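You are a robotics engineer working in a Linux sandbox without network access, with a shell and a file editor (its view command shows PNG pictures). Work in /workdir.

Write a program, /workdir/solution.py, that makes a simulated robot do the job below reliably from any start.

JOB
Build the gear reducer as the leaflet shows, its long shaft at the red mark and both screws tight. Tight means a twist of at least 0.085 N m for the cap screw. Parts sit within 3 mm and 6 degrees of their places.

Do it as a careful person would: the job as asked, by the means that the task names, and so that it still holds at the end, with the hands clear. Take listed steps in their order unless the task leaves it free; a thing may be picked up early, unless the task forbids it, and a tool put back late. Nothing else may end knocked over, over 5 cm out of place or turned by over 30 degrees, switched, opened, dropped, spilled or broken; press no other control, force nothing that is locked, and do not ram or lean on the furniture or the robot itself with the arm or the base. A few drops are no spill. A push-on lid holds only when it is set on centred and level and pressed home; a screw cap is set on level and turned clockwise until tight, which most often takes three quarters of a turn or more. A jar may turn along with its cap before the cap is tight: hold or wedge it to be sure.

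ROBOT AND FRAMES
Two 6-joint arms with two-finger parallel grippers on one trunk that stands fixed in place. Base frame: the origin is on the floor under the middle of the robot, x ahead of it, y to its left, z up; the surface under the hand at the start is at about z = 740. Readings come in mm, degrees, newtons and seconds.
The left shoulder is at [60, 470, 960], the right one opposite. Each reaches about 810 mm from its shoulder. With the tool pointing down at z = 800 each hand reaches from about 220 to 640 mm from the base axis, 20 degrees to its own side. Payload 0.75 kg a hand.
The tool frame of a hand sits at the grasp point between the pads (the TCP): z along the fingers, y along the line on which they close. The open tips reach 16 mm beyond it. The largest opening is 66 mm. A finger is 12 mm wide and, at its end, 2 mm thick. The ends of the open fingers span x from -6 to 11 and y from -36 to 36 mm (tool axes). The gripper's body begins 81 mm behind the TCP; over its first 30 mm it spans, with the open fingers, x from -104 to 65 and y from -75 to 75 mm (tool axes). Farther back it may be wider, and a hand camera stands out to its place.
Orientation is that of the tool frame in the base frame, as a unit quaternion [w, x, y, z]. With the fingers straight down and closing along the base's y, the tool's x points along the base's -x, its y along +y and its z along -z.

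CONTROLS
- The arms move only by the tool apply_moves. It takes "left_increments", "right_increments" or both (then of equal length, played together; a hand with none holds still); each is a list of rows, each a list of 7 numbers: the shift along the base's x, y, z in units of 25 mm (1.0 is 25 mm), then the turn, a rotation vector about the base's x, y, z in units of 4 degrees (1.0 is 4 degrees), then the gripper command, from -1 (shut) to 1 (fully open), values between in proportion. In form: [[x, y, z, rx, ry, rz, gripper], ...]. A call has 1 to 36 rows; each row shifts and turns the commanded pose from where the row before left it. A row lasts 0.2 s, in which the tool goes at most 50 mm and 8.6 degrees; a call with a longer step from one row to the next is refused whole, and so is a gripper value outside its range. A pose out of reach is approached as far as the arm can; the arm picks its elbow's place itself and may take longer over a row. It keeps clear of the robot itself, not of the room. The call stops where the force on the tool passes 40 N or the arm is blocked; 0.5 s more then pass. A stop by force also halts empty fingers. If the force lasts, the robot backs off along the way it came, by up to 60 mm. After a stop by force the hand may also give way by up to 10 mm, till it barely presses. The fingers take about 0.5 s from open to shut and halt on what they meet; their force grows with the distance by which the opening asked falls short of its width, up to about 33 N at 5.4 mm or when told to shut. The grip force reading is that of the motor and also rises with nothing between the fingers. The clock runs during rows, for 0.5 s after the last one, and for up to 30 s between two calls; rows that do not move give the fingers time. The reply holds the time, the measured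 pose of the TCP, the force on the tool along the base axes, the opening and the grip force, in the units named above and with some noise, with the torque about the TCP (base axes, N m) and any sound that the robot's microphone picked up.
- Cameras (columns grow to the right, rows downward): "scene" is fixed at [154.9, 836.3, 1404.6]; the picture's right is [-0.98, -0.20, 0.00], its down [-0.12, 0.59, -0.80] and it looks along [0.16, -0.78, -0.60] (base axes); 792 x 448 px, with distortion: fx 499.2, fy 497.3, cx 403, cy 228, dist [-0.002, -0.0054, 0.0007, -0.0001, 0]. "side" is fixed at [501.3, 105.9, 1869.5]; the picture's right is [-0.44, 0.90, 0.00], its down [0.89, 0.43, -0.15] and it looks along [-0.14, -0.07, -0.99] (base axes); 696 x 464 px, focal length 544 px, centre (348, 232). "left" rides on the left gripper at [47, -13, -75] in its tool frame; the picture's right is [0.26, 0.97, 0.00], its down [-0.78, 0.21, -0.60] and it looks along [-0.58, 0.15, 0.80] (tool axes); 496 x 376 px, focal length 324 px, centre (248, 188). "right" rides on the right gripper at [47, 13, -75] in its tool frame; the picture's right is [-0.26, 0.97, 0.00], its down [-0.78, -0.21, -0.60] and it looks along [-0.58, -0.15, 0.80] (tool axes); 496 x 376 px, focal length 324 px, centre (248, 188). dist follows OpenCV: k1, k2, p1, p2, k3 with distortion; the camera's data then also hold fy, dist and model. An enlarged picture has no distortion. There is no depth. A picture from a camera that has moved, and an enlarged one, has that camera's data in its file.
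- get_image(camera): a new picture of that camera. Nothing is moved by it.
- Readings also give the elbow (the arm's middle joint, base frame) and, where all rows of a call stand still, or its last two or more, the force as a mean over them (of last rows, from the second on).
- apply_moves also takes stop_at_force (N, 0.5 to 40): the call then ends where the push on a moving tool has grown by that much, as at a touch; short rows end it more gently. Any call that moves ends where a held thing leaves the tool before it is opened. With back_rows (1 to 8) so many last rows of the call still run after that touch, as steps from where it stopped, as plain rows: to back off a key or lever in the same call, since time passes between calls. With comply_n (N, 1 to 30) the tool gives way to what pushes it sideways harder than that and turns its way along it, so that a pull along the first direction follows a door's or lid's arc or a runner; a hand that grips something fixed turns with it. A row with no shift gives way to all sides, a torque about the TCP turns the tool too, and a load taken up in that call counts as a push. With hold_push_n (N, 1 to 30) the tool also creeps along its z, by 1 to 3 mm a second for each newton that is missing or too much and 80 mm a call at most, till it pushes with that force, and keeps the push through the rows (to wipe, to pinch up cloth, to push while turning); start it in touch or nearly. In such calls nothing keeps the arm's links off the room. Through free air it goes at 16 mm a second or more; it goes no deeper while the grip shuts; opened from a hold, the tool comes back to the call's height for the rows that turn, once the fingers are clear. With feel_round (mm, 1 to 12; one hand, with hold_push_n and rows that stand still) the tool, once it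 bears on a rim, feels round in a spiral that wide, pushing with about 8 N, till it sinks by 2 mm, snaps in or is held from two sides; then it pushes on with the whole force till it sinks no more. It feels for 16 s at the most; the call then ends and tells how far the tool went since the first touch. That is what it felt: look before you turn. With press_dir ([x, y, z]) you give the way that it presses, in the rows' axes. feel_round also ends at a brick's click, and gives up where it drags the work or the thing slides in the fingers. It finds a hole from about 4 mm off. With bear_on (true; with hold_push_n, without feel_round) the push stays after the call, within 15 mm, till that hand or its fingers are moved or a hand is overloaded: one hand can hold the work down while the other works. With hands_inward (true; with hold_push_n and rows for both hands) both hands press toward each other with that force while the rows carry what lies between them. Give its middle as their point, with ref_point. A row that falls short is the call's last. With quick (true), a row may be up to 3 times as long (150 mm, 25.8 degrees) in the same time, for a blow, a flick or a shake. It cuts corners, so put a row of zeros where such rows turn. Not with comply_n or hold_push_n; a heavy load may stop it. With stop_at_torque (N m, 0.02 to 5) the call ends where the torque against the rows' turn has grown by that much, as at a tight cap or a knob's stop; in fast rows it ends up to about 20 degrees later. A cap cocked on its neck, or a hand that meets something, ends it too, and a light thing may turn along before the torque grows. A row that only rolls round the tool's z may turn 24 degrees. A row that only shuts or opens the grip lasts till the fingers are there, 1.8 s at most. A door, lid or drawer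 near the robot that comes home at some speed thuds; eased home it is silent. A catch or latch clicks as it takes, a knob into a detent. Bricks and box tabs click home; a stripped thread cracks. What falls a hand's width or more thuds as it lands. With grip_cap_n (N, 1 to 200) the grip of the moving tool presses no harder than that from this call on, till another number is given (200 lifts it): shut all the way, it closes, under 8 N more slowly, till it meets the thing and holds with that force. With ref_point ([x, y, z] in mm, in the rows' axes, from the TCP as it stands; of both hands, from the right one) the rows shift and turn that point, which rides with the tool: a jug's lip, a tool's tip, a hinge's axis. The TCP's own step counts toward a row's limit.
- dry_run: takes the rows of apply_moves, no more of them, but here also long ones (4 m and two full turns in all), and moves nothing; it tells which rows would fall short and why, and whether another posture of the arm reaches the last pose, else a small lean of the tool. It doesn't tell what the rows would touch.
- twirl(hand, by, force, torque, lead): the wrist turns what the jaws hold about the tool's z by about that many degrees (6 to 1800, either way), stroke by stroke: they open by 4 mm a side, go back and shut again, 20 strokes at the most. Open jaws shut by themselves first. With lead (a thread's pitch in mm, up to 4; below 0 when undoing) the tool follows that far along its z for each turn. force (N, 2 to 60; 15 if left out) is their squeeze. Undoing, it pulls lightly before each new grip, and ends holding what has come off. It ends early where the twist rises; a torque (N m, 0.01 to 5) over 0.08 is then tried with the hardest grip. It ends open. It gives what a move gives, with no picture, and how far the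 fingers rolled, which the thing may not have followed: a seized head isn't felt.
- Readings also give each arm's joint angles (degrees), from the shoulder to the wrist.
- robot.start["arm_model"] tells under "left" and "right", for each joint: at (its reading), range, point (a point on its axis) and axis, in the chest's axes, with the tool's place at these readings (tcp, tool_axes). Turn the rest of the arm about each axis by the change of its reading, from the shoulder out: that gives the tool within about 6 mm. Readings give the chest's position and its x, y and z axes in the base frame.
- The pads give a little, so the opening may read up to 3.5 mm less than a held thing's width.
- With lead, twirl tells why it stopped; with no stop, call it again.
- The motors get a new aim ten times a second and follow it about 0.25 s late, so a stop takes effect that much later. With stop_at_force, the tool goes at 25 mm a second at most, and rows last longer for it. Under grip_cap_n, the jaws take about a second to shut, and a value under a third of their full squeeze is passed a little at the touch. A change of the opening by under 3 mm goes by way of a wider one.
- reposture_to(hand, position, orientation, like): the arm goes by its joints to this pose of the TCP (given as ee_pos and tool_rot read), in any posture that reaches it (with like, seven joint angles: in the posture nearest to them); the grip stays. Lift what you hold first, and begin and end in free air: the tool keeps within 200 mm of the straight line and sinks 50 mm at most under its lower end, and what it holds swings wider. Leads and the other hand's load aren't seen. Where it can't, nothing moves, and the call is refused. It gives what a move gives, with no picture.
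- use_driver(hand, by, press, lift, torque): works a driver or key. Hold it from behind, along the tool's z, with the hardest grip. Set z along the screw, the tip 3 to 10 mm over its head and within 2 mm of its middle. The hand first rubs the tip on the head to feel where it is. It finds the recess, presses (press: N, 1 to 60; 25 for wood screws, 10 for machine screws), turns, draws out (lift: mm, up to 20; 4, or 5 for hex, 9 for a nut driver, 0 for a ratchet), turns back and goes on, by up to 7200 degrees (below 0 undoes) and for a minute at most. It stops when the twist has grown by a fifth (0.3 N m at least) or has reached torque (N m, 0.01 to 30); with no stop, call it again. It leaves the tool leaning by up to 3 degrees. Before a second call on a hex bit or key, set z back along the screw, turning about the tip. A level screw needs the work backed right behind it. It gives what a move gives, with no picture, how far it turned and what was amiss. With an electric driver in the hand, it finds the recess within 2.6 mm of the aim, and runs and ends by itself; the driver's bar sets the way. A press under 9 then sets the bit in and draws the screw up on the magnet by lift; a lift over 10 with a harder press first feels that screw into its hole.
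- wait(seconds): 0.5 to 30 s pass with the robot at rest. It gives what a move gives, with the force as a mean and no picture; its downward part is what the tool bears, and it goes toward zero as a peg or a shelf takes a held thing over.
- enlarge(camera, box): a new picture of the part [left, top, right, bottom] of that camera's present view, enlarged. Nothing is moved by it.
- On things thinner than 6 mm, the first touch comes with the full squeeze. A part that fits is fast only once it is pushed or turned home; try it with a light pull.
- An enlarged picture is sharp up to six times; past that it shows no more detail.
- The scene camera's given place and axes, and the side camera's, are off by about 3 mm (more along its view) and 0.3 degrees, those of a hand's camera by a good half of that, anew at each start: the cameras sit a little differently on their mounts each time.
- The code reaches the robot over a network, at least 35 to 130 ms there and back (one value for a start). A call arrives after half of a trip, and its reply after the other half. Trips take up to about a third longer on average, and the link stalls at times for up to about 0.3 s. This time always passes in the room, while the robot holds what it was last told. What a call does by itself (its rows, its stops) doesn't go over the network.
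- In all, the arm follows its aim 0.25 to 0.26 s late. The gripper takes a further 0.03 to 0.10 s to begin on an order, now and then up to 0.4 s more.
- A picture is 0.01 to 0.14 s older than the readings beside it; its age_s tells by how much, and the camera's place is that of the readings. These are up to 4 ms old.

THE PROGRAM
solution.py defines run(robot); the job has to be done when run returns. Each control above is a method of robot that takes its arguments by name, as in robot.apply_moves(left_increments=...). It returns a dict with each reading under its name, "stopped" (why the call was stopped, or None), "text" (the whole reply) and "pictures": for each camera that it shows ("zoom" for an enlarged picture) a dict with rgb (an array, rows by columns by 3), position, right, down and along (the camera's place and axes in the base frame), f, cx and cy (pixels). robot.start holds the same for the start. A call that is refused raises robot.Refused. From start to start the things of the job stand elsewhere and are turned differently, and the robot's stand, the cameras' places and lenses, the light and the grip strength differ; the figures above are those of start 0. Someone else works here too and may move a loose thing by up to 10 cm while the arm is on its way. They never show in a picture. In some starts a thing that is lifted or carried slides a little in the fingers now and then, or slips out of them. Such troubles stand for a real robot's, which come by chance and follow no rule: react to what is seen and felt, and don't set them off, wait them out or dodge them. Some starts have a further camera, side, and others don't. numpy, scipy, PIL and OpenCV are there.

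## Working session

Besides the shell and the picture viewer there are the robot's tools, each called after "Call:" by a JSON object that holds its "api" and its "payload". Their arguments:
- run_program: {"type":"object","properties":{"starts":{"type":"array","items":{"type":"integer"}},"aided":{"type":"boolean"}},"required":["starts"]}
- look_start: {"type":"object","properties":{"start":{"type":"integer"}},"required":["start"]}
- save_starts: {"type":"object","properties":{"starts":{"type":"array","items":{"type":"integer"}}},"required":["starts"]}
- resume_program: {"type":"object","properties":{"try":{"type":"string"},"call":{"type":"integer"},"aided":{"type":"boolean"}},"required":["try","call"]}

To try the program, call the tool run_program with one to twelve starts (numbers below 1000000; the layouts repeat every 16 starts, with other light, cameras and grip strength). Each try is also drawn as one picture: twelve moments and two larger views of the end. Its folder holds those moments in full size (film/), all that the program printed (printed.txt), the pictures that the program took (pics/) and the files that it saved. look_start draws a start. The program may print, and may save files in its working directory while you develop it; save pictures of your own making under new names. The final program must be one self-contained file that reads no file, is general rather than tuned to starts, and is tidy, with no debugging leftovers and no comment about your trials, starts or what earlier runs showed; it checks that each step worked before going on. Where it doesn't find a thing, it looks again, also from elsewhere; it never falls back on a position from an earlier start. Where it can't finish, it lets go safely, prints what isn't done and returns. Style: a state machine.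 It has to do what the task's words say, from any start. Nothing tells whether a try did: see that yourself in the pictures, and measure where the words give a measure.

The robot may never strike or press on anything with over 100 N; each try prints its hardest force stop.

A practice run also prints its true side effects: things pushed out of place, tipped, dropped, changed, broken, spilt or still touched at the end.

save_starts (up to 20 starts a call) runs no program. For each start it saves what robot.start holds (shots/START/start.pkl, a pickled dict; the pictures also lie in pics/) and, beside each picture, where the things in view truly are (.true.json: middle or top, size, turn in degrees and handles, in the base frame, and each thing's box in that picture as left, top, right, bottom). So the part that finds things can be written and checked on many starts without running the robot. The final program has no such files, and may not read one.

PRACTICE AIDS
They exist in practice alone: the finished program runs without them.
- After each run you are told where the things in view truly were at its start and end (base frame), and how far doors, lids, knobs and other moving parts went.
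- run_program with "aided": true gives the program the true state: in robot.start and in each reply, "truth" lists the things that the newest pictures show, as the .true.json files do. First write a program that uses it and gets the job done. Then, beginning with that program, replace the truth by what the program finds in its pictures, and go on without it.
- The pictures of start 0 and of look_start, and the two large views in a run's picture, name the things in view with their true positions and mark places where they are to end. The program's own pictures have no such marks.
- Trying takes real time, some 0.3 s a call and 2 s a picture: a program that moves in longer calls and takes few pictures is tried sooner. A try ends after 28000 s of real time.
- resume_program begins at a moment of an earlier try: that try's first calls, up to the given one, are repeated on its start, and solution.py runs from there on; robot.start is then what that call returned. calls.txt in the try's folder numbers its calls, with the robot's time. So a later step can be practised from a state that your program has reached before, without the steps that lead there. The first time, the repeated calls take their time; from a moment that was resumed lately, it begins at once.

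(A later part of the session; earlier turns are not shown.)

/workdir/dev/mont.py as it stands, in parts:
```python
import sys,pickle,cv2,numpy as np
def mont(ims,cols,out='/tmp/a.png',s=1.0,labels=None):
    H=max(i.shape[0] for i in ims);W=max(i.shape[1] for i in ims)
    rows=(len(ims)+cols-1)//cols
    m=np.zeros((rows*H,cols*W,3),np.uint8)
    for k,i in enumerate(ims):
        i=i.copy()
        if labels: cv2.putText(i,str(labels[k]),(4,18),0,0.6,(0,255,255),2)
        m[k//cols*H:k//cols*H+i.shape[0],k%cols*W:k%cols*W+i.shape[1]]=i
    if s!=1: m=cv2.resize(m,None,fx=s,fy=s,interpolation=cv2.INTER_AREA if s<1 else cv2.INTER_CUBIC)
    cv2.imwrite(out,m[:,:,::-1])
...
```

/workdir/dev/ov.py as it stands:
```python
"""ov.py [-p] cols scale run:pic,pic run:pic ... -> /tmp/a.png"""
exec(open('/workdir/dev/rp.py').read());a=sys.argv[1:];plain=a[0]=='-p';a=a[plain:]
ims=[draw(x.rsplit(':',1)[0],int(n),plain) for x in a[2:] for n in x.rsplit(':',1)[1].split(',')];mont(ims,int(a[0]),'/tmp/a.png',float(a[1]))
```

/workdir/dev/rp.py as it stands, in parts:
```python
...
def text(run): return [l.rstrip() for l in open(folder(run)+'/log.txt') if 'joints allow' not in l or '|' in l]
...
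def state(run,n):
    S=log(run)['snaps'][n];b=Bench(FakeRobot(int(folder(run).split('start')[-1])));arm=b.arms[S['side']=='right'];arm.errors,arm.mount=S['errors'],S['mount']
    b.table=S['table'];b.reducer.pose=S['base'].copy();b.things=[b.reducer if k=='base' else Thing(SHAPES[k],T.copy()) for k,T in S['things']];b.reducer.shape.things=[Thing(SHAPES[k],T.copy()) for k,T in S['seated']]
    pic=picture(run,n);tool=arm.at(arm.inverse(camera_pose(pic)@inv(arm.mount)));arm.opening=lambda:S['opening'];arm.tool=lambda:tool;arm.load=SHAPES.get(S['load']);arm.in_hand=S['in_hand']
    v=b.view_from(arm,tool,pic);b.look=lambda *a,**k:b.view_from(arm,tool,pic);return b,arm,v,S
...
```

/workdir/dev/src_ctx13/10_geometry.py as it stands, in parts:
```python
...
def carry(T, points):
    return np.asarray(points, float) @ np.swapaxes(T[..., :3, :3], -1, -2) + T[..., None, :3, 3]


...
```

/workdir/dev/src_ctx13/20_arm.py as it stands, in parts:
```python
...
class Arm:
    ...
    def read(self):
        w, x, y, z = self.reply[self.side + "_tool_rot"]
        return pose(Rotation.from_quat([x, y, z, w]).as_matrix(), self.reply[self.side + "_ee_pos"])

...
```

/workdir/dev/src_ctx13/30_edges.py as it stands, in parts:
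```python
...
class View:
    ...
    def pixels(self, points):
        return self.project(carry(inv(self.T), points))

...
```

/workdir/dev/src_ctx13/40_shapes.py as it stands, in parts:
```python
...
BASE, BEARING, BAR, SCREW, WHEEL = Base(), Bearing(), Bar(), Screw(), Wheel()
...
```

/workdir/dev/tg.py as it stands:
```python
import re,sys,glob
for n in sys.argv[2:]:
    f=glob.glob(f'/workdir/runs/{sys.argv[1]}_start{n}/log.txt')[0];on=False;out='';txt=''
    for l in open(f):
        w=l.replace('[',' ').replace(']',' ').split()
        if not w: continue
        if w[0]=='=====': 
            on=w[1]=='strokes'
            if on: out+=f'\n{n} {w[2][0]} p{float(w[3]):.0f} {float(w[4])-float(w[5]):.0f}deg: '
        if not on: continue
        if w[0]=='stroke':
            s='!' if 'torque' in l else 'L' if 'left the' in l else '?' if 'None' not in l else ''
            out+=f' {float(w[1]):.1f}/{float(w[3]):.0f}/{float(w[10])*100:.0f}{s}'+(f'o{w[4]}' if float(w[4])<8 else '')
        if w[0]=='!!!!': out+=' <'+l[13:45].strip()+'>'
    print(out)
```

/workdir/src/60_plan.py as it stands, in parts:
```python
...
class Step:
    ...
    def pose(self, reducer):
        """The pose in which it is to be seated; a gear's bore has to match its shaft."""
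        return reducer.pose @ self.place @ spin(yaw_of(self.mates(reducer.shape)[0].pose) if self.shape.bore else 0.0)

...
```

Call:
{"api": "run_program", "payload": {"starts": [224,225,226,227,228,229,230,231,233,234,238,239], "aided": true}}

```text
start 224: the program ran to its end; ended at 1061 s after 673 calls; force stops 0; side effects: none; picture: runs/026_start224/film.png
truly, at the start (base frame, mm): reducer base middle [397.0, 48.0, 786.0], turned -92.0 degrees; flanged housing middle [269.0, 377.0, 751.0], turned 168.0 degrees; ball bearing middle [337.0, 408.0, 746.0], turned -133.0 degrees; long shaft middle [476.0, 334.0, 795.0], turned -95.0 degrees; flanged housing middle [241.0, 300.0, 750.0], turned 171.0 degrees; ball bearing middle [492.0, 135.0, 746.0], turned -131.0 degrees; short shaft middle [470.0, 275.0, 786.0], turned -95.0 degrees; flanged housing middle [331.0, 264.0, 751.0], turned 75.0 degrees; ball bearing middle [486.0, 191.0, 746.0], turned 55.0 degrees; stepped shaft middle [481.0, 394.0, 786.0], turned -95.0 degrees; small gear middle [280.0, -126.0, 751.0], turned -110.0 degrees; large gear middle [266.0, -237.0, 751.0], turned 5.0 degrees; small gear middle [424.0, -251.0, 751.0], turned -36.0 degrees; large gear middle [327.0, -361.0, 751.0], turned 73.0 degrees; bridge bar middle [280.0, 50.0, 757.0], turned -97.0 degrees; hand wheel middle [535.0, -365.0, 751.0], turned 106.0 degrees
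truly, at the end (base frame, mm): reducer base middle [396.0, 48.0, 786.0], turned -93.0 degrees; flanged housing middle [269.0, 377.0, 751.0], turned 168.0 degrees; ball bearing middle [337.0, 408.0, 746.0], turned -133.0 degrees; long shaft middle [399.0, 107.0, 813.0], turned -141.0 degrees; flanged housing middle [241.0, 300.0, 750.0], turned 171.0 degrees; ball bearing middle [492.0, 135.0, 746.0], turned -131.0 degrees; short shaft middle [469.0, 275.0, 786.0], turned -95.0 degrees; flanged housing middle [399.0, 107.0, 765.0], turned -3.0 degrees; ball bearing middle [399.0, 107.0, 774.0], turned 32.0 degrees; stepped shaft middle [479.0, 395.0, 786.0], turned -95.0 degrees; small gear middle [280.0, -126.0, 751.0], turned -110.0 degrees; large gear middle [266.0, -237.0, 751.0], turned 5.0 degrees; small gear middle [424.0, -251.0, 751.0], turned -36.0 degrees; large gear middle [327.0, -361.0, 751.0], turned 73.0 degrees; bridge bar middle [396.0, 48.0, 837.0], turned -93.0 degrees; hand wheel middle [535.0, -365.0, 751.0], turned 106.0 degrees
The reducer is built and both screws are tight.

start 225: the program ran to its end; ended at 1619 s after 926 calls; force stops 0; side effects: none; picture: runs/026_start225/film.png
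truly, at the start (base frame, mm): reducer base middle [565.0, 29.0, 786.0], turned 90.0 degrees; flanged housing middle [442.0, 368.0, 751.0], turned -48.0 degrees; ball bearing middle [367.0, 218.0, 746.0], turned -102.0 degrees; long shaft middle [620.0, 324.0, 795.0], turned -96.0 degrees; flanged housing middle [347.0, 442.0, 750.0], turned 46.0 degrees; ball bearing middle [549.0, 500.0, 746.0], turned -101.0 degrees; short shaft middle [613.0, 264.0, 786.0], turned -96.0 degrees; flanged housing middle [478.0, 226.0, 751.0], turned -88.0 degrees; ball bearing middle [588.0, 399.0, 754.0], turned 70.0 degrees; stepped shaft middle [626.0, 383.0, 786.0], turned -96.0 degrees; small gear middle [514.0, -163.0, 751.0], turned -58.0 degrees; large gear middle [363.0, -219.0, 751.0], turned 3.0 degrees; small gear middle [473.0, -261.0, 751.0], turned 31.0 degrees; large gear middle [433.0, -389.0, 751.0], turned -115.0 degrees; bridge bar middle [393.0, -26.0, 757.0], turned -93.0 degrees; hand wheel middle [650.0, -474.0, 751.0], turned 131.0 degrees
truly, at the end (base frame, mm): reducer base middle [565.0, 29.0, 786.0], turned 90.0 degrees; flanged housing middle [565.0, -32.0, 768.0], turned 0.0 degrees; ball bearing middle [565.0, 30.0, 778.0], turned -61.0 degrees; long shaft middle [565.0, -37.0, 815.0], turned -143.0 degrees; flanged housing middle [565.0, 29.0, 764.0], turned 0.0 degrees; ball bearing middle [565.0, -33.0, 776.0], turned 163.0 degrees; short shaft middle [553.0, 18.0, 802.0], turned -92.0 degrees; flanged housing middle [565.0, 89.0, 765.0], turned 0.0 degrees; ball bearing middle [565.0, 89.0, 774.0], turned 60.0 degrees; stepped shaft middle [564.0, 89.0, 804.0], turned -128.0 degrees; small gear middle [565.0, -35.0, 796.0], turned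 -79.0 degrees; large gear middle [557.0, 22.0, 794.0], turned 87.0 degrees; small gear middle [473.0, -261.0, 751.0], turned 31.0 degrees; large gear middle [570.0, 44.0, 830.0], turned 138.0 degrees; bridge bar middle [393.0, -26.0, 757.0], turned -93.0 degrees; hand wheel middle [650.0, -474.0, 751.0], turned 131.0 degrees
Giving up: not found: large gear
Not done: seating a large gear, +0 mm along the base and 8 more

start 226: the program ran to its end; ended at 1121 s after 717 calls; force stops 0; side effects: none; picture: runs/026_start226/film.png
truly, at the start (base frame, mm): reducer base middle [443.0, 34.0, 786.0], turned -95.0 degrees; flanged housing middle [369.0, 520.0, 751.0], turned -1.0 degrees; ball bearing middle [352.0, 424.0, 746.0], turned 176.0 degrees; long shaft middle [488.0, 293.0, 795.0], turned -87.0 degrees; flanged housing middle [281.0, 414.0, 750.0], turned -116.0 degrees; ball bearing middle [641.0, 301.0, 746.0], turned -18.0 degrees; short shaft middle [492.0, 233.0, 786.0], turned -87.0 degrees; flanged housing middle [329.0, 294.0, 751.0], turned 179.0 degrees; ball bearing middle [546.0, 125.0, 746.0], turned 62.0 degrees; stepped shaft middle [485.0, 353.0, 786.0], turned -87.0 degrees; small gear middle [407.0, -207.0, 751.0], turned 103.0 degrees; large gear middle [304.0, -212.0, 751.0], turned -80.0 degrees; small gear middle [420.0, -287.0, 751.0], turned -126.0 degrees; large gear middle [327.0, -475.0, 751.0], turned -87.0 degrees; bridge bar middle [318.0, 112.0, 757.0], turned -96.0 degrees; hand wheel middle [258.0, -357.0, 751.0], turned -121.0 degrees
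truly, at the end (base frame, mm): reducer base middle [442.0, 35.0, 786.0], turned -93.0 degrees; flanged housing middle [446.0, 94.0, 765.0], turned -3.0 degrees; ball bearing middle [445.0, 94.0, 774.0], turned 140.0 degrees; long shaft middle [445.0, 94.0, 813.0], turned -127.0 degrees; flanged housing middle [281.0, 414.0, 750.0], turned -116.0 degrees; ball bearing middle [641.0, 301.0, 746.0], turned -18.0 degrees; short shaft middle [491.0, 233.0, 786.0], turned -87.0 degrees; flanged housing middle [243.0, 317.0, 751.0], turned -179.0 degrees; ball bearing middle [546.0, 125.0, 746.0], turned 62.0 degrees; stepped shaft middle [484.0, 353.0, 786.0], turned -87.0 degrees; small gear middle [407.0, -207.0, 751.0], turned 103.0 degrees; large gear middle [304.0, -212.0, 751.0], turned -80.0 degrees; small gear middle [420.0, -287.0, 751.0], turned -126.0 degrees; large gear middle [327.0, -475.0, 751.0], turned -87.0 degrees; bridge bar middle [442.0, 34.0, 837.0], turned -93.0 degrees; hand wheel middle [258.0, -357.0, 751.0], turned -121.0 degrees
The reducer is built and both screws are tight.

start 227: the program ran to its end; ended at 1775 s after 1083 calls; force stops 0; side effects: none; picture: runs/026_start227/film.png
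truly, at the start (base frame, mm): reducer base middle [522.0, -6.0, 786.0], turned -104.0 degrees; flanged housing middle [333.0, 271.0, 751.0], turned 170.0 degrees; ball bearing middle [392.0, 208.0, 746.0], turned -99.0 degrees; long shaft middle [548.0, 247.0, 795.0], turned -90.0 degrees; flanged housing middle [494.0, 412.0, 750.0], turned 77.0 degrees; ball bearing middle [297.0, 383.0, 746.0], turned -24.0 degrees; short shaft middle [547.0, 187.0, 786.0], turned -90.0 degrees; flanged housing middle [355.0, 129.0, 751.0], turned -80.0 degrees; ball bearing middle [416.0, 285.0, 746.0], turned 105.0 degrees; stepped shaft middle [548.0, 307.0, 786.0], turned -90.0 degrees; small gear middle [435.0, -223.0, 751.0], turned -123.0 degrees; large gear middle [313.0, -284.0, 751.0], turned 8.0 degrees; small gear middle [439.0, -327.0, 751.0], turned -150.0 degrees; large gear middle [343.0, -436.0, 751.0], turned 82.0 degrees; bridge bar middle [345.0, -87.0, 757.0], turned -86.0 degrees; hand wheel middle [508.0, -438.0, 751.0], turned 77.0 degrees
truly, at the end (base frame, mm): reducer base middle [521.0, -6.0, 786.0], turned -104.0 degrees; flanged housing middle [508.0, -64.0, 765.0], turned 166.0 degrees; ball bearing middle [535.0, 52.0, 774.0], turned -52.0 degrees; long shaft middle [535.0, 52.0, 813.0], turned 60.0 degrees; flanged housing middle [521.0, -6.0, 764.0], turned -13.0 degrees; ball bearing middle [508.0, -64.0, 774.0], turned -33.0 degrees; short shaft middle [521.0, -6.0, 804.0], turned -46.0 degrees; flanged housing middle [535.0, 52.0, 765.0], turned -13.0 degrees; ball bearing middle [521.0, -6.0, 774.0], turned 142.0 degrees; stepped shaft middle [508.0, -64.0, 804.0], turned 149.0 degrees; small gear middle [535.0, 52.0, 794.0], turned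 116.0 degrees; large gear middle [521.0, -6.0, 794.0], turned -165.0 degrees; small gear middle [521.0, -6.0, 816.0], turned 11.0 degrees; large gear middle [508.0, -64.0, 816.0], turned 25.0 degrees; bridge bar middle [521.0, -6.0, 837.0], turned -104.0 degrees; hand wheel middle [535.0, 52.0, 859.0], turned 179.0 degrees
The reducer is built and both screws are tight.

start 228: the program ran to its end; ended at 2236 s after 1361 calls; force stops 0; side effects: none; picture: runs/026_start228/film.png
truly, at the start (base frame, mm): reducer base middle [556.0, 66.0, 786.0], turned -70.0 degrees; flanged housing middle [368.0, 412.0, 751.0], turned 166.0 degrees; ball bearing middle [436.0, 90.0, 746.0], turned 0.0 degrees; long shaft middle [575.0, 350.0, 795.0], turned -90.0 degrees; flanged housing middle [667.0, 465.0, 750.0], turned 14.0 degrees; ball bearing middle [706.0, 221.0, 746.0], turned 84.0 degrees; short shaft middle [575.0, 290.0, 786.0], turned -90.0 degrees; flanged housing middle [413.0, 271.0, 751.0], turned -12.0 degrees; ball bearing middle [413.0, 350.0, 746.0], turned 165.0 degrees; stepped shaft middle [575.0, 410.0, 786.0], turned -90.0 degrees; small gear middle [507.0, -167.0, 751.0], turned -41.0 degrees; large gear middle [391.0, -185.0, 751.0], turned -77.0 degrees; small gear middle [455.0, -291.0, 751.0], turned -77.0 degrees; large gear middle [429.0, -394.0, 751.0], turned -54.0 degrees; bridge bar middle [375.0, 56.0, 757.0], turned -96.0 degrees; hand wheel middle [552.0, -328.0, 751.0], turned -153.0 degrees
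truly, at the end (base frame, mm): reducer base middle [551.0, 62.0, 786.0], turned -73.0 degrees; flanged housing middle [569.0, 5.0, 765.0], turned -163.0 degrees; ball bearing middle [533.0, 120.0, 774.0], turned -4.0 degrees; long shaft middle [534.0, 120.0, 813.0], turned -176.0 degrees; flanged housing middle [551.0, 63.0, 764.0], turned 17.0 degrees; ball bearing middle [569.0, 5.0, 774.0], turned 44.0 degrees; short shaft middle [551.0, 62.0, 805.0], turned -111.0 degrees; flanged housing middle [534.0, 120.0, 765.0], turned 17.0 degrees; ball bearing middle [550.0, 63.0, 774.0], turned -154.0 degrees; stepped shaft middle [569.0, 5.0, 804.0], turned -80.0 degrees; small gear middle [551.0, 62.0, 816.0], turned 10.0 degrees; large gear middle [551.0, 62.0, 794.0], turned 13.0 degrees; small gear middle [534.0, 120.0, 794.0], turned -113.0 degrees; large gear middle [569.0, 5.0, 816.0], turned -82.0 degrees; bridge bar middle [551.0, 62.0, 837.0], turned -73.0 degrees; hand wheel middle [534.0, 120.0, 859.0], turned -56.0 degrees
The reducer is built and both screws are tight.

start 229: the program ran to its end; ended at 1814 s after 1122 calls; force stops 0; side effects: none; picture: runs/026_start229/film.png
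truly, at the start (base frame, mm): reducer base middle [530.0, 35.0, 786.0], turned -75.0 degrees; flanged housing middle [357.0, 308.0, 751.0], turned 108.0 degrees; ball bearing middle [321.0, 77.0, 746.0], turned -121.0 degrees; long shaft middle [571.0, 291.0, 795.0], turned -87.0 degrees; flanged housing middle [457.0, 483.0, 750.0], turned -110.0 degrees; ball bearing middle [375.0, 429.0, 746.0], turned -164.0 degrees; short shaft middle [574.0, 231.0, 786.0], turned -87.0 degrees; flanged housing middle [383.0, 189.0, 751.0], turned -173.0 degrees; ball bearing middle [632.0, 317.0, 746.0], turned 17.0 degrees; stepped shaft middle [568.0, 351.0, 786.0], turned -87.0 degrees; small gear middle [505.0, -204.0, 751.0], turned -80.0 degrees; large gear middle [373.0, -221.0, 751.0], turned -50.0 degrees; small gear middle [504.0, -305.0, 751.0], turned -43.0 degrees; large gear middle [495.0, -507.0, 751.0], turned -58.0 degrees; bridge bar middle [397.0, 1.0, 757.0], turned -87.0 degrees; hand wheel middle [340.0, -327.0, 751.0], turned -91.0 degrees
truly, at the end (base frame, mm): reducer base middle [531.0, 35.0, 786.0], turned -75.0 degrees; flanged housing middle [547.0, -23.0, 765.0], turned 15.0 degrees; long shaft middle [516.0, 94.0, 813.0], turned -150.0 degrees; flanged housing middle [532.0, 35.0, 764.0], turned -165.0 degrees; ball bearing middle [532.0, 35.0, 774.0], turned 93.0 degrees; short shaft middle [532.0, 35.0, 804.0], turned -136.0 degrees; flanged housing middle [516.0, 93.0, 765.0], turned -165.0 degrees; ball bearing middle [548.0, -23.0, 774.0], turned -113.0 degrees; stepped shaft middle [548.0, -23.0, 804.0], turned -86.0 degrees; small gear middle [532.0, 35.0, 816.0], turned -19.0 degrees; large gear middle [548.0, -23.0, 816.0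], turned -88.0 degrees; small gear middle [516.0, 94.0, 794.0], turned -27.0 degrees; large gear middle [532.0, 35.0, 794.0], turned 48.0 degrees; bridge bar middle [532.0, 35.0, 837.0], turned -75.0 degrees; hand wheel middle [516.0, 94.0, 859.0], turned -90.0 degrees; cap screw middle [501.0, 149.0, 827.0], turned -112.0 degrees
The reducer is built and both screws are tight.

start 230: the program ran to its end; ended at 842 s after 601 calls; force stops 0; side effects: none; picture: runs/026_start230/film.png
truly, at the start (base frame, mm): reducer base middle [469.0, -54.0, 786.0], turned -92.0 degrees; flanged housing middle [225.0, 320.0, 751.0], turned 53.0 degrees; ball bearing middle [516.0, 256.0, 746.0], turned 74.0 degrees; long shaft middle [412.0, 232.0, 795.0], turned -97.0 degrees; flanged housing middle [278.0, 486.0, 750.0], turned 56.0 degrees; ball bearing middle [608.0, 268.0, 746.0], turned -48.0 degrees; short shaft middle [404.0, 172.0, 786.0], turned -97.0 degrees; flanged housing middle [328.0, -111.0, 751.0], turned 112.0 degrees; ball bearing middle [582.0, 346.0, 746.0], turned -92.0 degrees; stepped shaft middle [420.0, 291.0, 786.0], turned -97.0 degrees; small gear middle [369.0, -198.0, 751.0], turned 173.0 degrees; large gear middle [250.0, -264.0, 751.0], turned -114.0 degrees; small gear middle [354.0, -268.0, 751.0], turned -43.0 degrees; large gear middle [335.0, -431.0, 751.0], turned 8.0 degrees; bridge bar middle [219.0, -5.0, 757.0], turned -96.0 degrees; hand wheel middle [205.0, -402.0, 751.0], turned -53.0 degrees
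truly, at the end (base frame, mm): reducer base middle [466.0, -53.0, 786.0], turned -90.0 degrees; flanged housing middle [225.0, 320.0, 751.0], turned 53.0 degrees; ball bearing middle [516.0, 256.0, 746.0], turned 74.0 degrees; long shaft middle [467.0, 7.0, 813.0], turned -141.0 degrees; flanged housing middle [278.0, 486.0, 750.0], turned 56.0 degrees; ball bearing middle [608.0, 268.0, 746.0], turned -48.0 degrees; short shaft middle [402.0, 175.0, 786.0], turned -97.0 degrees; flanged housing middle [467.0, 7.0, 765.0], turned 180.0 degrees; ball bearing middle [467.0, 7.0, 774.0], turned -142.0 degrees; stepped shaft middle [417.0, 294.0, 786.0], turned -97.0 degrees; small gear middle [369.0, -198.0, 751.0], turned 173.0 degrees; large gear middle [250.0, -264.0, 751.0], turned -114.0 degrees; small gear middle [354.0, -268.0, 751.0], turned -43.0 degrees; large gear middle [335.0, -431.0, 751.0], turned 8.0 degrees; bridge bar middle [468.0, -52.0, 837.0], turned -89.0 degrees; hand wheel middle [205.0, -402.0, 751.0], turned -53.0 degrees
Giving up: the screw can't be reached
ile "solution.py", line 2059, in run
    state = state()
  File "solution.py", line 2345, in reach_screw
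    bench, screw = self.bench, self.screw()
                               ~~~~~~~~~~^^
  File "solution.py", line 2336, in screw
    return next(thing for thing in self.reducer.shape.things
                if thing.shape is SCREW and abs(thing.pose[0, 3] - self.step.along) < 30)
StopIteration

start 231: the program ran to its end; ended at 1715 s after 1159 calls; force stops 0; side effects: none; picture: runs/026_start231/film.png
truly, at the start (base frame, mm): reducer base middle [507.0, -132.0, 786.0], turned 90.0 degrees; flanged housing middle [267.0, 112.0, 751.0], turned 13.0 degrees; ball bearing middle [520.0, 127.0, 746.0], turned -33.0 degrees; long shaft middle [435.0, 177.0, 795.0], turned -84.0 degrees; flanged housing middle [420.0, 364.0, 750.0], turned -14.0 degrees; ball bearing middle [580.0, 65.0, 746.0], turned 87.0 degrees; short shaft middle [441.0, 117.0, 786.0], turned -84.0 degrees; flanged housing middle [239.0, 33.0, 751.0], turned -161.0 degrees; ball bearing middle [422.0, -9.0, 746.0], turned 74.0 degrees; stepped shaft middle [428.0, 236.0, 786.0], turned -84.0 degrees; small gear middle [441.0, -321.0, 751.0], turned -81.0 degrees; large gear middle [263.0, -368.0, 751.0], turned -144.0 degrees; small gear middle [370.0, -407.0, 751.0], turned -61.0 degrees; large gear middle [292.0, -540.0, 751.0], turned -99.0 degrees; bridge bar middle [327.0, -132.0, 757.0], turned -84.0 degrees; hand wheel middle [560.0, -388.0, 751.0], turned -27.0 degrees
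truly, at the end (base frame, mm): reducer base middle [504.0, -133.0, 786.0], turned 91.0 degrees; flanged housing middle [503.0, -73.0, 765.0], turned 1.0 degrees; long shaft middle [505.0, -193.0, 813.0], turned -110.0 degrees; flanged housing middle [503.0, -133.0, 764.0], turned 1.0 degrees; ball bearing middle [503.0, -72.0, 774.0], turned 38.0 degrees; short shaft middle [503.0, -133.0, 804.0], turned 128.0 degrees; flanged housing middle [505.0, -192.0, 765.0], turned -179.0 degrees; ball bearing middle [505.0, -192.0, 774.0], turned 49.0 degrees; stepped shaft middle [503.0, -73.0, 804.0], turned -162.0 degrees; small gear middle [505.0, -193.0, 794.0], turned -53.0 degrees; large gear middle [503.0, -72.0, 816.0], turned 138.0 degrees; small gear middle [503.0, -133.0, 816.0], turned -53.0 degrees; large gear middle [503.0, -133.0, 794.0], turned 7.0 degrees; bridge bar middle [504.0, -133.0, 837.0], turned -89.0 degrees; hand wheel middle [505.0, -193.0, 859.0], turned 11.0 degrees; cap screw middle [506.0, -251.0, 827.0], turned 173.0 degrees
The reducer is built and both screws are tight.

start 233: the program ran to its end; ended at 2109 s after 1368 calls; force stops 0; side effects: none; picture: runs/026_start233/film.png
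truly, at the start (base frame, mm): reducer base middle [459.0, -141.0, 786.0], turned 59.0 degrees; flanged housing middle [303.0, 105.0, 751.0], turned -139.0 degrees; ball bearing middle [272.0, 307.0, 746.0], turned 7.0 degrees; long shaft middle [498.0, 131.0, 795.0], turned -83.0 degrees; flanged housing middle [259.0, 198.0, 750.0], turned 1.0 degrees; ball bearing middle [570.0, 146.0, 746.0], turned -159.0 degrees; short shaft middle [506.0, 71.0, 786.0], turned -83.0 degrees; flanged housing middle [268.0, 12.0, 751.0], turned -15.0 degrees; ball bearing middle [410.0, 299.0, 746.0], turned -70.0 degrees; stepped shaft middle [490.0, 190.0, 786.0], turned -83.0 degrees; small gear middle [406.0, -365.0, 751.0], turned -57.0 degrees; large gear middle [277.0, -370.0, 751.0], turned -66.0 degrees; small gear middle [368.0, -468.0, 751.0], turned -102.0 degrees; large gear middle [261.0, -565.0, 751.0], turned -58.0 degrees; bridge bar middle [258.0, -169.0, 757.0], turned -95.0 degrees; hand wheel middle [445.0, -510.0, 751.0], turned -162.0 degrees
truly, at the end (base frame, mm): reducer base middle [455.0, -141.0, 786.0], turned 61.0 degrees; flanged housing middle [484.0, -89.0, 765.0], turned 151.0 degrees; ball bearing middle [455.0, -141.0, 774.0], turned -45.0 degrees; long shaft middle [425.0, -193.0, 813.0], turned 177.0 degrees; flanged housing middle [455.0, -140.0, 764.0], turned -29.0 degrees; ball bearing middle [484.0, -89.0, 774.0], turned 153.0 degrees; short shaft middle [455.0, -141.0, 804.0], turned -82.0 degrees; flanged housing middle [425.0, -193.0, 765.0], turned -29.0 degrees; ball bearing middle [425.0, -193.0, 774.0], turned -140.0 degrees; stepped shaft middle [484.0, -89.0, 804.0], turned -118.0 degrees; small gear middle [425.0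, -193.0, 794.0], turned -120.0 degrees; large gear middle [455.0, -141.0, 794.0], turned -18.0 degrees; small gear middle [455.0, -141.0, 816.0], turned -25.0 degrees; large gear middle [484.0, -89.0, 816.0], turned 118.0 degrees; bridge bar middle [455.0, -141.0, 837.0], turned -120.0 degrees; hand wheel middle [425.0, -193.0, 859.0], turned -126.0 degrees
The reducer is built and both screws are tight.

start 234: the program ran to its end; ended at 1420 s after 878 calls; force stops 0; side effects: none; picture: runs/026_start234/film.png
truly, at the start (base frame, mm): reducer base middle [436.0, 84.0, 786.0], turned -82.0 degrees; flanged housing middle [286.0, 361.0, 751.0], turned -14.0 degrees; ball bearing middle [326.0, 266.0, 746.0], turned -75.0 degrees; long shaft middle [475.0, 350.0, 795.0], turned -90.0 degrees; flanged housing middle [563.0, 437.0, 750.0], turned 20.0 degrees; ball bearing middle [259.0, 520.0, 746.0], turned 65.0 degrees; short shaft middle [475.0, 290.0, 786.0], turned -90.0 degrees; flanged housing middle [254.0, 249.0, 751.0], turned -155.0 degrees; ball bearing middle [546.0, 156.0, 746.0], turned 109.0 degrees; stepped shaft middle [475.0, 410.0, 786.0], turned -90.0 degrees; small gear middle [405.0, -102.0, 751.0], turned -62.0 degrees; large gear middle [302.0, -176.0, 751.0], turned 169.0 degrees; small gear middle [445.0, -261.0, 751.0], turned -92.0 degrees; large gear middle [295.0, -295.0, 751.0], turned -16.0 degrees; bridge bar middle [248.0, 41.0, 757.0], turned -87.0 degrees; hand wheel middle [365.0, -438.0, 751.0], turned 134.0 degrees
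truly, at the end (base frame, mm): reducer base middle [435.0, 84.0, 786.0], turned -82.0 degrees; flanged housing middle [444.0, 25.0, 765.0], turned -172.0 degrees; ball bearing middle [426.0, 144.0, 774.0], turned -56.0 degrees; long shaft middle [426.0, 144.0, 813.0], turned -104.0 degrees; flanged housing middle [436.0, 84.0, 764.0], turned 8.0 degrees; ball bearing middle [444.0, 25.0, 774.0], turned -118.0 degrees; short shaft middle [436.0, 84.0, 804.0], turned -140.0 degrees; flanged housing middle [426.0, 144.0, 765.0], turned -171.0 degrees; ball bearing middle [436.0, 84.0, 774.0], turned 98.0 degrees; stepped shaft middle [444.0, 25.0, 804.0], turned -129.0 degrees; small gear middle [426.0, 144.0, 794.0], turned 12.0 degrees; large gear middle [436.0, 84.0, 794.0], turned 157.0 degrees; small gear middle [436.0, 84.0, 816.0], turned -16.0 degrees; large gear middle [444.0, 25.0, 816.0], turned 51.0 degrees; bridge bar middle [435.0, 84.0, 837.0], turned -82.0 degrees; hand wheel middle [426.0, 144.0, 859.0], turned -103.0 degrees
The reducer is built and both screws are tight.

start 238: the program ran to its end; ended at 1683 s after 1025 calls; force stops 0; side effects: none; picture: runs/026_start238/film.png
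truly, at the start (base frame, mm): reducer base middle [528.0, 3.0, 786.0], turned 88.0 degrees; flanged housing middle [365.0, 289.0, 751.0], turned -173.0 degrees; ball bearing middle [400.0, 174.0, 746.0], turned 73.0 degrees; long shaft middle [532.0, 248.0, 795.0], turned -89.0 degrees; flanged housing middle [331.0, 188.0, 750.0], turned -64.0 degrees; ball bearing middle [459.0, 287.0, 754.0], turned -101.0 degrees; short shaft middle [534.0, 188.0, 786.0], turned -89.0 degrees; flanged housing middle [547.0, 427.0, 751.0], turned -79.0 degrees; ball bearing middle [339.0, 368.0, 746.0], turned 76.0 degrees; stepped shaft middle [531.0, 308.0, 786.0], turned -89.0 degrees; small gear middle [490.0, -324.0, 751.0], turned 179.0 degrees; large gear middle [360.0, -246.0, 751.0], turned -79.0 degrees; small gear middle [487.0, -416.0, 751.0], turned 8.0 degrees; large gear middle [308.0, -459.0, 751.0], turned -107.0 degrees; bridge bar middle [382.0, -36.0, 757.0], turned -64.0 degrees; hand wheel middle [513.0, -484.0, 751.0], turned 26.0 degrees
truly, at the end (base frame, mm): reducer base middle [525.0, 4.0, 786.0], turned 89.0 degrees; flanged housing middle [524.0, -56.0, 765.0], turned 179.0 degrees; ball bearing middle [524.0, -57.0, 774.0], turned 70.0 degrees; long shaft middle [524.0, -57.0, 813.0], turned -161.0 degrees; flanged housing middle [525.0, 3.0, 764.0], turned -1.0 degrees; ball bearing middle [525.0, 3.0, 774.0], turned -62.0 degrees; short shaft middle [525.0, 3.0, 804.0], turned -72.0 degrees; flanged housing middle [525.0, 63.0, 765.0], turned 179.0 degrees; ball bearing middle [526.0, 63.0, 774.0], turned -14.0 degrees; stepped shaft middle [526.0, 63.0, 804.0], turned -135.0 degrees; small gear middle [524.0, -57.0, 794.0], turned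 -105.0 degrees; large gear middle [525.0, 3.0, 794.0], turned -15.0 degrees; small gear middle [525.0, 3.0, 816.0], turned -15.0 degrees; large gear middle [525.0, 63.0, 816.0], turned 46.0 degrees; bridge bar middle [525.0, 4.0, 837.0], turned -91.0 degrees; hand wheel middle [524.0, -57.0, 859.0], turned 138.0 degrees
The reducer is built and both screws are tight.

start 239: the program ran to its end; ended at 1844 s after 1140 calls; force stops 0; side effects: none; picture: runs/026_start239/film.png
truly, at the start (base frame, mm): reducer base middle [527.0, -44.0, 786.0], turned -86.0 degrees; flanged housing middle [377.0, 298.0, 751.0], turned 25.0 degrees; ball bearing middle [613.0, 161.0, 746.0], turned 29.0 degrees; long shaft middle [529.0, 261.0, 795.0], turned -91.0 degrees; flanged housing middle [625.0, 373.0, 750.0], turned 10.0 degrees; ball bearing middle [290.0, 146.0, 746.0], turned 160.0 degrees; short shaft middle [528.0, 201.0, 786.0], turned -91.0 degrees; flanged housing middle [388.0, 158.0, 751.0], turned 176.0 degrees; ball bearing middle [307.0, 370.0, 746.0], turned 61.0 degrees; stepped shaft middle [531.0, 321.0, 786.0], turned -91.0 degrees; small gear middle [512.0, -232.0, 751.0], turned -165.0 degrees; large gear middle [345.0, -280.0, 751.0], turned -72.0 degrees; small gear middle [509.0, -307.0, 751.0], turned -53.0 degrees; large gear middle [350.0, -476.0, 751.0], turned 42.0 degrees; bridge bar middle [332.0, -56.0, 757.0], turned -90.0 degrees; hand wheel middle [561.0, -405.0, 751.0], turned 72.0 degrees
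truly, at the end (base frame, mm): reducer base middle [526.0, -43.0, 786.0], turned -85.0 degrees; flanged housing middle [531.0, -103.0, 765.0], turned 5.0 degrees; ball bearing middle [526.0, -44.0, 774.0], turned 32.0 degrees; long shaft middle [521.0, 17.0, 813.0], turned -128.0 degrees; flanged housing middle [526.0, -44.0, 764.0], turned 5.0 degrees; ball bearing middle [521.0, 17.0, 774.0], turned 148.0 degrees; short shaft middle [526.0, -44.0, 804.0], turned -169.0 degrees; flanged housing middle [521.0, 17.0, 765.0], turned -175.0 degrees; ball bearing middle [531.0, -104.0, 774.0], turned -92.0 degrees; stepped shaft middle [531.0, -103.0, 804.0], turned -176.0 degrees; small gear middle [521.0, 17.0, 794.0], turned -126.0 degrees; large gear middle [526.0, -44.0, 794.0], turned 12.0 degrees; small gear middle [526.0, -44.0, 816.0], turned 12.0 degrees; large gear middle [531.0, -103.0, 816.0], turned 123.0 degrees; bridge bar middle [526.0, -43.0, 837.0], turned -85.0 degrees; hand wheel middle [521.0, 17.0, 859.0], turned 112.0 degrees
The reducer is built and both screws are tight.
```

```bash
cd /workdir; python3 dev/st.py 026 | cut -c1-640; grep "PROBE\|== strokes" runs/026_start22[46]/log.txt | cut -d: -f2- | cut -c1-110
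```

```text
224 t=1054  blho:c1(-0) be:d1(4) losh:d2(2) brba:d3(-0)~ sc:d2(2) <has swivelled > sc:d8(1)
   T@430.........................
   T@792........!!
225 t=1613  blho:c1(0)~ grho:c1(0) <slipped from t> <doesnt sit in > blho:c1(0) be:d1(4) be:d1(2) <has moved> be:d3(6)~ losh:d1(3) shsh:d1(-0) stsh:d1(2) smge:d3(-0) lage:d14s3(10) <doesnt sit in > <isnt where it > <has swivelled > <cant be seated>~ lage:d17s5(36) <doesnt sit in > <cant be reache> <not found: lar>++
226 t=1115  <isnt where it > blho:c1(0) be:d2(4) losh:d4(2) brba:d3(0)~ sc:d4(3) <has swivelled > sc:d4(3)
   T@493.......!!
   T@728........................!..!
227 t=1767  blho:c1(-0)~ grho:c1(0)~ blho:c1(0) be:d1(5) be:d2(2) <slipped from t>~ be:d1(5) losh:d1(1) shsh:d1(1)~ stsh:d1(2)~ smge:d3(0) <met something > lage:d3(2) smge:d2(2) lage:d3(0) brba:d3(1)~ sc:d2(3) sc:d5(4)
   T@1127.....................
   T@1374........!!~ hawh:d7s7(14) <hangs 14 mm ab> hawh:d4s5(7)
228 t=2229  <the pictures o> blho:c1(0) grho:c1(1) blho:c1(1) be:d2(4) be:d2(2) be:d12(9) <hangs 9 mm abo> be:d12(7) losh:d2(1) shsh:d1(-0) stsh:d2(2)~ smge:d3(1)~ lage:d12(61) <hangs 61 mm ab> lage:d3(2)~ smge:d2(1) lage:d4s1(-1) brba:d3(2)~ sc:d2(8) <met something > <cant be seated>~ <has swivelled > sc:d11(-1)
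   T@1597.......!!
   T@1734...................................!.!~ hawh:d5s6(4)
229 t=1808  blho:c1(1)~ grho:c1(1) blho:c1(1) be:d4(5) be:d8(2)~ be:d2(4) losh:d1(3) shsh:d1(1) stsh:d1(1)~ smge:d3(2) lage:d3(-1)~ smge:d2(1) lage:d3s2(2) brba:d4(1)~ sc:d2(4) sc:d13(20) <hangs 20 mm ab> sc:d7(4)
   T@1289.......!!
   T@1426............. <the screws hea>
   T@1574........!!~ <has swivelled > hawh:d3s5(2)
230 t=842  blho:c1(0) be:d2(5) losh:d1(2) brba:d4(0) sc:d4(1) sc:d19(10) <doesnt sit in > <isnt where it > <cant be reache>++++++
   T@604.......!!
   T@842
231 t=1709  blho:c1(0)~ grho:c1(0) blho:c1(-0) be:d2(4)~ be:d1(1)~ be:d3(4)~ losh:d1(2)~ <slipped from t> shsh:d8(2) <has moved>~ stsh:d1(2) smge:d3(2) lage:d4s2(2) smge:d2(2) lage:d12s1(10) brba:d3(1) sc:d2(1) sc:d3(2)
   T@1276........!!
   T@1420.....................!! hawh:d1s1(1)
233 t=2103  blho:c1(0)~ grho:c1(0) blho:c1(0)~ be:d1(3)~ be:d1(2)~ be:d1(6)~ losh:d1(1)~ shsh:d1(-3)~ stsh:d2(-0) smge:d3(-1) lage:d3(-1) smge:d2s2(3) lage:d3(7) <doesnt sit in > <isnt where it > <not found: lar>+++++ lage:d3(5) brba:d3(2) sc:d2(4) sc:d2(2)
   T@1718.......!!
   T@1846..................!! hawh:d1s2(2)
234 t=1414  blho:c1(0) grho:c1(1) blho:c1(0) be:d7(5) be:d2(1) be:d5(5) losh:d2(3) shsh:d1(3) stsh:d1(2)~ smge:d3(2)~ lage:d3(1)~ smge:d2(1) lage:d4s2(1) brba:d3(2)~ sc:d4(5) sc:d3(2)
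   T@1040........!!
   T@1184.......!!~ hawh:d1s1(2)
238 t=1676 ~ blho:c1(-0) grho:c1(0) blho:c1(-0)~ be:d8(7) <doesnt sit in > be:d3(4) be:d3(2) <isnt where it > be:d3(6)~ losh:d3(1) shsh:d1(-0) stsh:d2(2) smge:d3(-0) lage:d3(0) smge:d2(0) lage:d5(2) brba:d9(1) sc:d2(3)~ <isnt where it > <has moved> <cant be reache> <has moved>~ <has moved> sc:d2(-1)
   T@1345.......!!
   T@1481........!! hawh:d1s1(2)
239 t=1837 ~ blho:c1(-0)~ grho:c1(-0)~ blho:c1(-1) be:d5(4) be:d3(2)~ be:d6(4) losh:d2(2)~ shsh:d1(1)~ stsh:d1(0) smge:d3(2) lage:d12(60) <hangs 60 mm ab> lage:d12(2) smge:d2(0) lage:d3(2) brba:d4(2) <cant be seated>~ sc:d4(2) sc:d2(1)
   T@1421................! <met something >
   T@1622!
   T@1638.......!! hawh:d1s1(1)
===== strokes left 30 13.53 -96.47
===== strokes left 0.0 98.42 -181.58
PROBE 0.05 pitch 0.0 pic 474
PROBED 0.05 0.02 7.9 23.6 [-0.08, -0.11, -0.03] stopped in row 3 (left hand): the torque grew by the amount as
PROBE 0.1 pitch 0.0 pic 483
PROBED 0.1 100.02 8.5 24.2 [0.0, -0.06, -0.04] None
PROBE 0.1 pitch 0.0 pic 490
PROBED 0.1 99.85 9.0 24.3 [0.01, -0.09, 0.02] None
PROBE 0.14 pitch 0.0 pic 496
PROBED 0.14 99.93 8.6 24.0 [-0.08, -0.12, 0.0] None
PROBE 0.2 pitch 0.0 pic 502
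PROBED 0.2 99.36 9.2 23.7 [-0.08, -0.02, 0.06] None
PROBE None pitch 0.0 pic 509
PROBED None 99.54 9.1 24.4 [0.01, 0.1, 0.04] None
PROBE None pitch 0.0 pic 517
PROBED None 100.05 9.0 24.3 [-0.07, -0.13, 0.07] None
PROBE 0 pitch 0.0 pic 524
===== strokes right 0.0 189.67 -90.33
===== strokes right 0.0 189.94 -90.06
PROBE 0.05 pitch 0.0 pic 613
PROBED 0.05 12.95 7.5 24.2 [-0.03, 0.06, -0.08] stopped in row 6 (right hand): the torque grew by the amount a
PROBE 0.1 pitch 0.0 pic 622
PROBED 0.1 32.21 8.9 23.7 [-0.03, 0.05, -0.06] stopped in row 10 (right hand): the torque grew by the amount a
PROBE 0.1 pitch 0.0 pic 630
PROBED 0.1 99.28 8.6 24.2 [0.07, -0.07, 0.12] None
PROBE 0.14 pitch 0.0 pic 639
PROBED 0.14 99.74 8.6 22.9 [-0.05, 0.02, 0.06] None
PROBE 0.2 pitch 0.0 pic 648
PROBED 0.2 99.28 9.0 24.0 [-0.04, -0.05, 0.11] None
PROBE None pitch 0.0 pic 655
PROBED None 99.39 8.5 24.5 [-0.16, 0.07, 0.12] None
PROBE None pitch 0.0 pic 663
PROBED None 99.51 8.7 23.7 [0.06, -0.03, 0.03] None
PROBE 0 pitch 0.0 pic 670
===== strokes left 0.0 100.67 -179.33
===== strokes left 0.0 100.31 -179.69
PROBE 0.05 pitch 0.0 pic 398
PROBED 0.05 0.62 8.9 29.0 [-0.13, -0.05, -0.04] stopped in row 3 (left hand): the torque grew by the amount as
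PROBE 0.1 pitch 0.0 pic 407
PROBED 0.1 101.34 7.7 28.9 [-0.11, -0.12, -0.09] None
PROBE 0.1 pitch 0.0 pic 415
PROBED 0.1 1.89 8.9 29.0 [-0.08, -0.05, -0.02] stopped in row 3 (left hand): the torque grew by the amount ask
PROBE 0.14 pitch 0.0 pic 424
PROBED 0.14 100.12 0.0 22.7 [-0.06, -0.09, 0.03] None
PROBE 0.2 pitch 0.0 pic 431
PROBED 0.2 99.45 8.3 28.3 [-0.05, -0.11, 0.04] None
PROBE None pitch 0.0 pic 438
PROBED None 99.6 8.1 29.2 [0.06, 0.13, 0.06] None
PROBE None pitch 0.0 pic 447
PROBED None 99.61 8.3 29.1 [-0.11, -0.08, 0.06] None
PROBE 0 pitch 0.0 pic 455
===== strokes right 20 101.56 -8.44
===== strokes right 0.0 186.23 -93.77
PROBE 0.05 pitch 0.0 pic 658
PROBED 0.05 1.03 8.5 28.7 [0.03, 0.04, -0.12] stopped in row 3 (right hand): the torque grew by the amount ask
PROBE 0.1 pitch 0.0 pic 666
PROBED 0.1 15.09 8.7 28.7 [-0.03, 0.09, -0.06] stopped in row 7 (right hand): the torque grew by the amount as
PROBE 0.1 pitch 0.0 pic 675
PROBED 0.1 5.9 8.6 29.1 [0.03, -0.04, -0.1] stopped in row 4 (right hand): the torque grew by the amount asked
PROBE 0.14 pitch 0.0 pic 684
PROBED 0.14 65.52 7.7 28.4 [0.04, -0.02, 0.03] stopped in row 19 (right hand): the torque grew by the amount a
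PROBE 0.2 pitch 0.0 pic 693
PROBED 0.2 99.35 8.7 28.6 [0.01, -0.02, 0.08] None
PROBE None pitch 0.0 pic 699
PROBED None 99.58 8.4 29.0 [-0.12, -0.05, 0.02] None
PROBE None pitch 0.0 pic 708
PROBED None 100.03 8.7 29.1 [-0.13, 0.14, 0.02] None
PROBE 0 pitch 0.0 pic 714
```

```bash
cd /workdir; cat > /tmp/t.py <<'E'
exec(open('/workdir/dev/rp.py').read())
import re
ims=[]
for st in (224,226,230):
  run=f'026:{st}';row=[];L=text(run)
  for k,l in enumerate(L):
    m=re.match(r'PROBE (\S+) pitch \S+ pic (\d+)',l)
    if not m: continue
    n=int(m[2]);b,arm,v,S=state(run,n);T=S['shown'][0][1][0][2]
    top=carry(T,[[0,0,SCREW.height]])[0];R=b.reducer.pose[:3,:3]
    g=np.linspace(-6,6,200);X,Y=np.meshgrid(g,-g);P=top+np.c_[X.ravel(),Y.ravel(),0*X.ravel()]@R.T
    px=v.pixels(P).reshape(200,200,2).astype(np.float32);im=cv2.remap(v.rgb,px[...,0],px[...,1],cv2.INTER_CUBIC).mean(2)
    inner=im[np.hypot(X,Y)<4.2];im=np.clip((im-np.percentile(inner,2))/(np.percentile(inner,97)-np.percentile(inner,2)),0,1)
    im=cv2.cvtColor((255*im**.8).astype(np.uint8),cv2.COLOR_GRAY2RGB);cv2.putText(im,f'{st} {m[1]}',(2,14),0,.5,(255,0,0),1);row.append(im)
    if m[1]=='0': ims.append(np.hstack(row));row=[]
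cv2.imwrite('/tmp/a.png',np.vstack(ims)[:,:,::-1])
E
python3 /tmp/t.py; python3 dev/tg.py 026 224 226 227 228 229 231 233 239 | cut -c1-600
```

```text
224 l p30 110deg:  6.7/110/5 6.3/110/10 5.9/110/7 5.8/110/11 5.3/110/6 5.3/110/10 4.6/110/10 4.7/110/7 4.3/110/9 3.5/110/5 3.5/110/10 3.1/110/1 2.9/110/7 2.7/110/12 2.1/110/8 1.9/110/9 1.6/110/9 1.2/110/13 0.2/110/11 0.9/110/7 0.7/110/15 0.0/110/10 0.1/110/14 0.0/110/14 0.0/110/12
224 l p0 280deg: 
224 r p0 280deg:  5.5/280/2 5.7/280/-1 4.5/280/2 3.7/280/-2 3.1/280/3 2.3/280/0 1.8/280/1 0.9/280/2 0.9/168/1!o7.7 0.7/55/-9!
224 r p0 280deg: 

226 l p0 280deg:  6.2/280/2 5.5/280/-2 4.8/280/-1 3.4/280/2 2.9/280/-4 2.0/280/3 1.7/280/2o7.6 0.0/207/-8! 0.0/21/-5!
226 l p0 280deg: 
226 r p20 110deg:  7.1/110/1 7.2/110/3 7.0/110/6 6.8/110/1 6.5/110/6 6.1/110/5 5.8/110/2 5.4/110/3 5.2/110/5 4.9/110/2 4.7/110/0 4.3/110/3 3.9/110/3 3.5/110/-1 3.2/110/2 3.0/110/7 2.8/110/3 2.4/110/6 2.1/110/5 2.1/110/12 1.6/110/9 1.7/110/6 1.7/110/6 1.5/110/10 1.9/7/-4! 1.6/110/5 2.0/110/11 2.0/22/-8!
226 r p0 280deg: 

227 l p25 130deg:  6.2/130/6 6.4/130/5 6.2/130/2 5.7/130/2 5.5/130/1 5.0/130/8 4.3/130/4o7.9 4.1/130/6 3.8/130/9 3.4/130/4 3.2/130/7 2.8/130/4 2.5/129/6 1.8/130/-1 1.5/130/4 0.2/130/3 0.0/130/12 1.0/130/10 0.0/130/8o7.6 0.0/130/3 0.0/131/3o7.9
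227 r p0 280deg:  7.0/280/3 6.1/279/3 5.2/280/-3 4.0/279/2o7.8 3.2/280/0 2.6/280/0 2.1/279/2o7.9 1.4/279/11 0.8/37/-4! 1.0/49/-2!

228 l p0 280deg:  7.4/280/0 7.3/280/0 6.1/280/0 5.3/280/-2 4.3/280/-1 3.9/280/0 3.0/280/-4o7.7 2.4/228/-5! 1.9/32/-9!
228 r p45 70deg:  8.0/70/5o7.5 7.8/70/5 7.5/70/10 7.4/70/8o7.2 7.4/70/5 7.1/70/4o7.8 6.9/70/4 6.7/70/9o7.6 6.6/70/6 6.3/70/4o7.3 6.2/70/7 6.0/70/3o7.9 5.8/70/9 5.5/70/6 5.6/70/9 5.2/70/8 5.3/70/-3o7.8 5.3/70/6o7.5 4.7/70/7o7.5 4.7/70/7 4.3/70/6 4.2/71/6 3.8/71/5 3.9/71/7 3.5/71/5 3.5/71/7o7.8 3.0/70/8 3.0/70/3 3.1/70/8 2.6/70/9 2.4/71/5 2.5/70/5 2.3/70/7o7.6 1.6/70/12 1.7/70/5 1.6/59/-4Lo0.0 1.9/71/4o7.8 1.6/38/13!o7.6

229 l p0 280deg:  6.8/280/0 6.3/280/3 5.5/280/4 4.4/280/7 3.8/280/2 2.8/280/5 2.9/280/4 2.0/261/-6! 1.4/7/-8!
229 r p30 110deg:  8.1/110/10 7.6/110/1 7.7/110/2o7.4 7.2/110/8 6.9/110/6 6.8/110/2 6.4/110/6 6.0/110/5 5.9/110/5o7.8 5.3/110/8o7.6 5.1/110/4 4.8/110/6 4.4/110/6 <"the screw's head wasn't caught">
229 r p30 105deg:  4.4/105/1 4.5/105/7 4.2/105/6 3.9/105/3 3.5/105/4 3.3/105/4 3.1/105/12 3.0/105/15 3.0/47/-4! 3.2/43/3!o7.6

231 r p0 280deg:  6.3/279/5 6.0/280/0 4.9/280/3 3.8/280/0 3.3/280/0 2.6/280/0 2.0/280/0 1.5/280/4o7.6 0.7/91/-4! 0.0/27/-10!
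231 r p30 110deg:  8.7/110/7 8.4/110/9o7.5 8.0/110/3 7.6/110/7 7.3/110/5 6.9/110/7 6.9/110/5 6.3/110/4o7.7 6.2/110/4 5.9/110/3 5.5/110/8 5.1/110/3 4.8/110/5 4.7/110/7 4.2/110/5 4.0/110/4o7.7 3.8/110/6 3.4/110/2o7.6 3.1/110/7 2.8/109/18 2.8/109/17 2.8/32/5!o7.6 2.9/33/-4!o7.7

233 r p0 280deg:  7.5/280/1 6.5/280/-4 5.5/280/6 4.8/280/4 4.1/280/2 3.4/280/0 2.4/280/-5 2.1/259/-1! 1.5/6/-6!
233 r p30 120deg:  7.7/120/3 7.2/120/6o7.8 6.7/120/4 6.3/120/4o7.2 6.1/120/6 5.8/120/5 5.8/120/9 5.4/120/7 4.9/120/6o7.9 4.4/120/6 4.1/120/3 3.9/120/7o7.6 3.7/120/8o7.7 3.4/120/5 3.2/120/2o7.5 2.5/120/4 2.2/120/6 2.1/120/6 1.8/57/2! 2.0/1/2!

239 l p20 140deg:  5.5/140/1 5.5/140/8 5.4/140/8 5.0/140/4 4.8/140/2 4.1/140/5 3.6/140/4o7.5 2.8/140/3 2.6/140/4 2.6/140/7 1.6/140/4 1.3/140/6 0.5/140/2 0.2/140/4 0.0/140/4 0.0/140/10 0.0/23/-8! <'the left hand met something on>
239 l p20 140deg:  0.0/22/-4!
239 r p0 280deg:  3.6/280/-1 5.5/280/-1 4.7/280/3 3.8/280/5 2.9/280/1 2.3/280/-1 2.1/280/3 1.4/211/-14! 0.8/36/-10!
```

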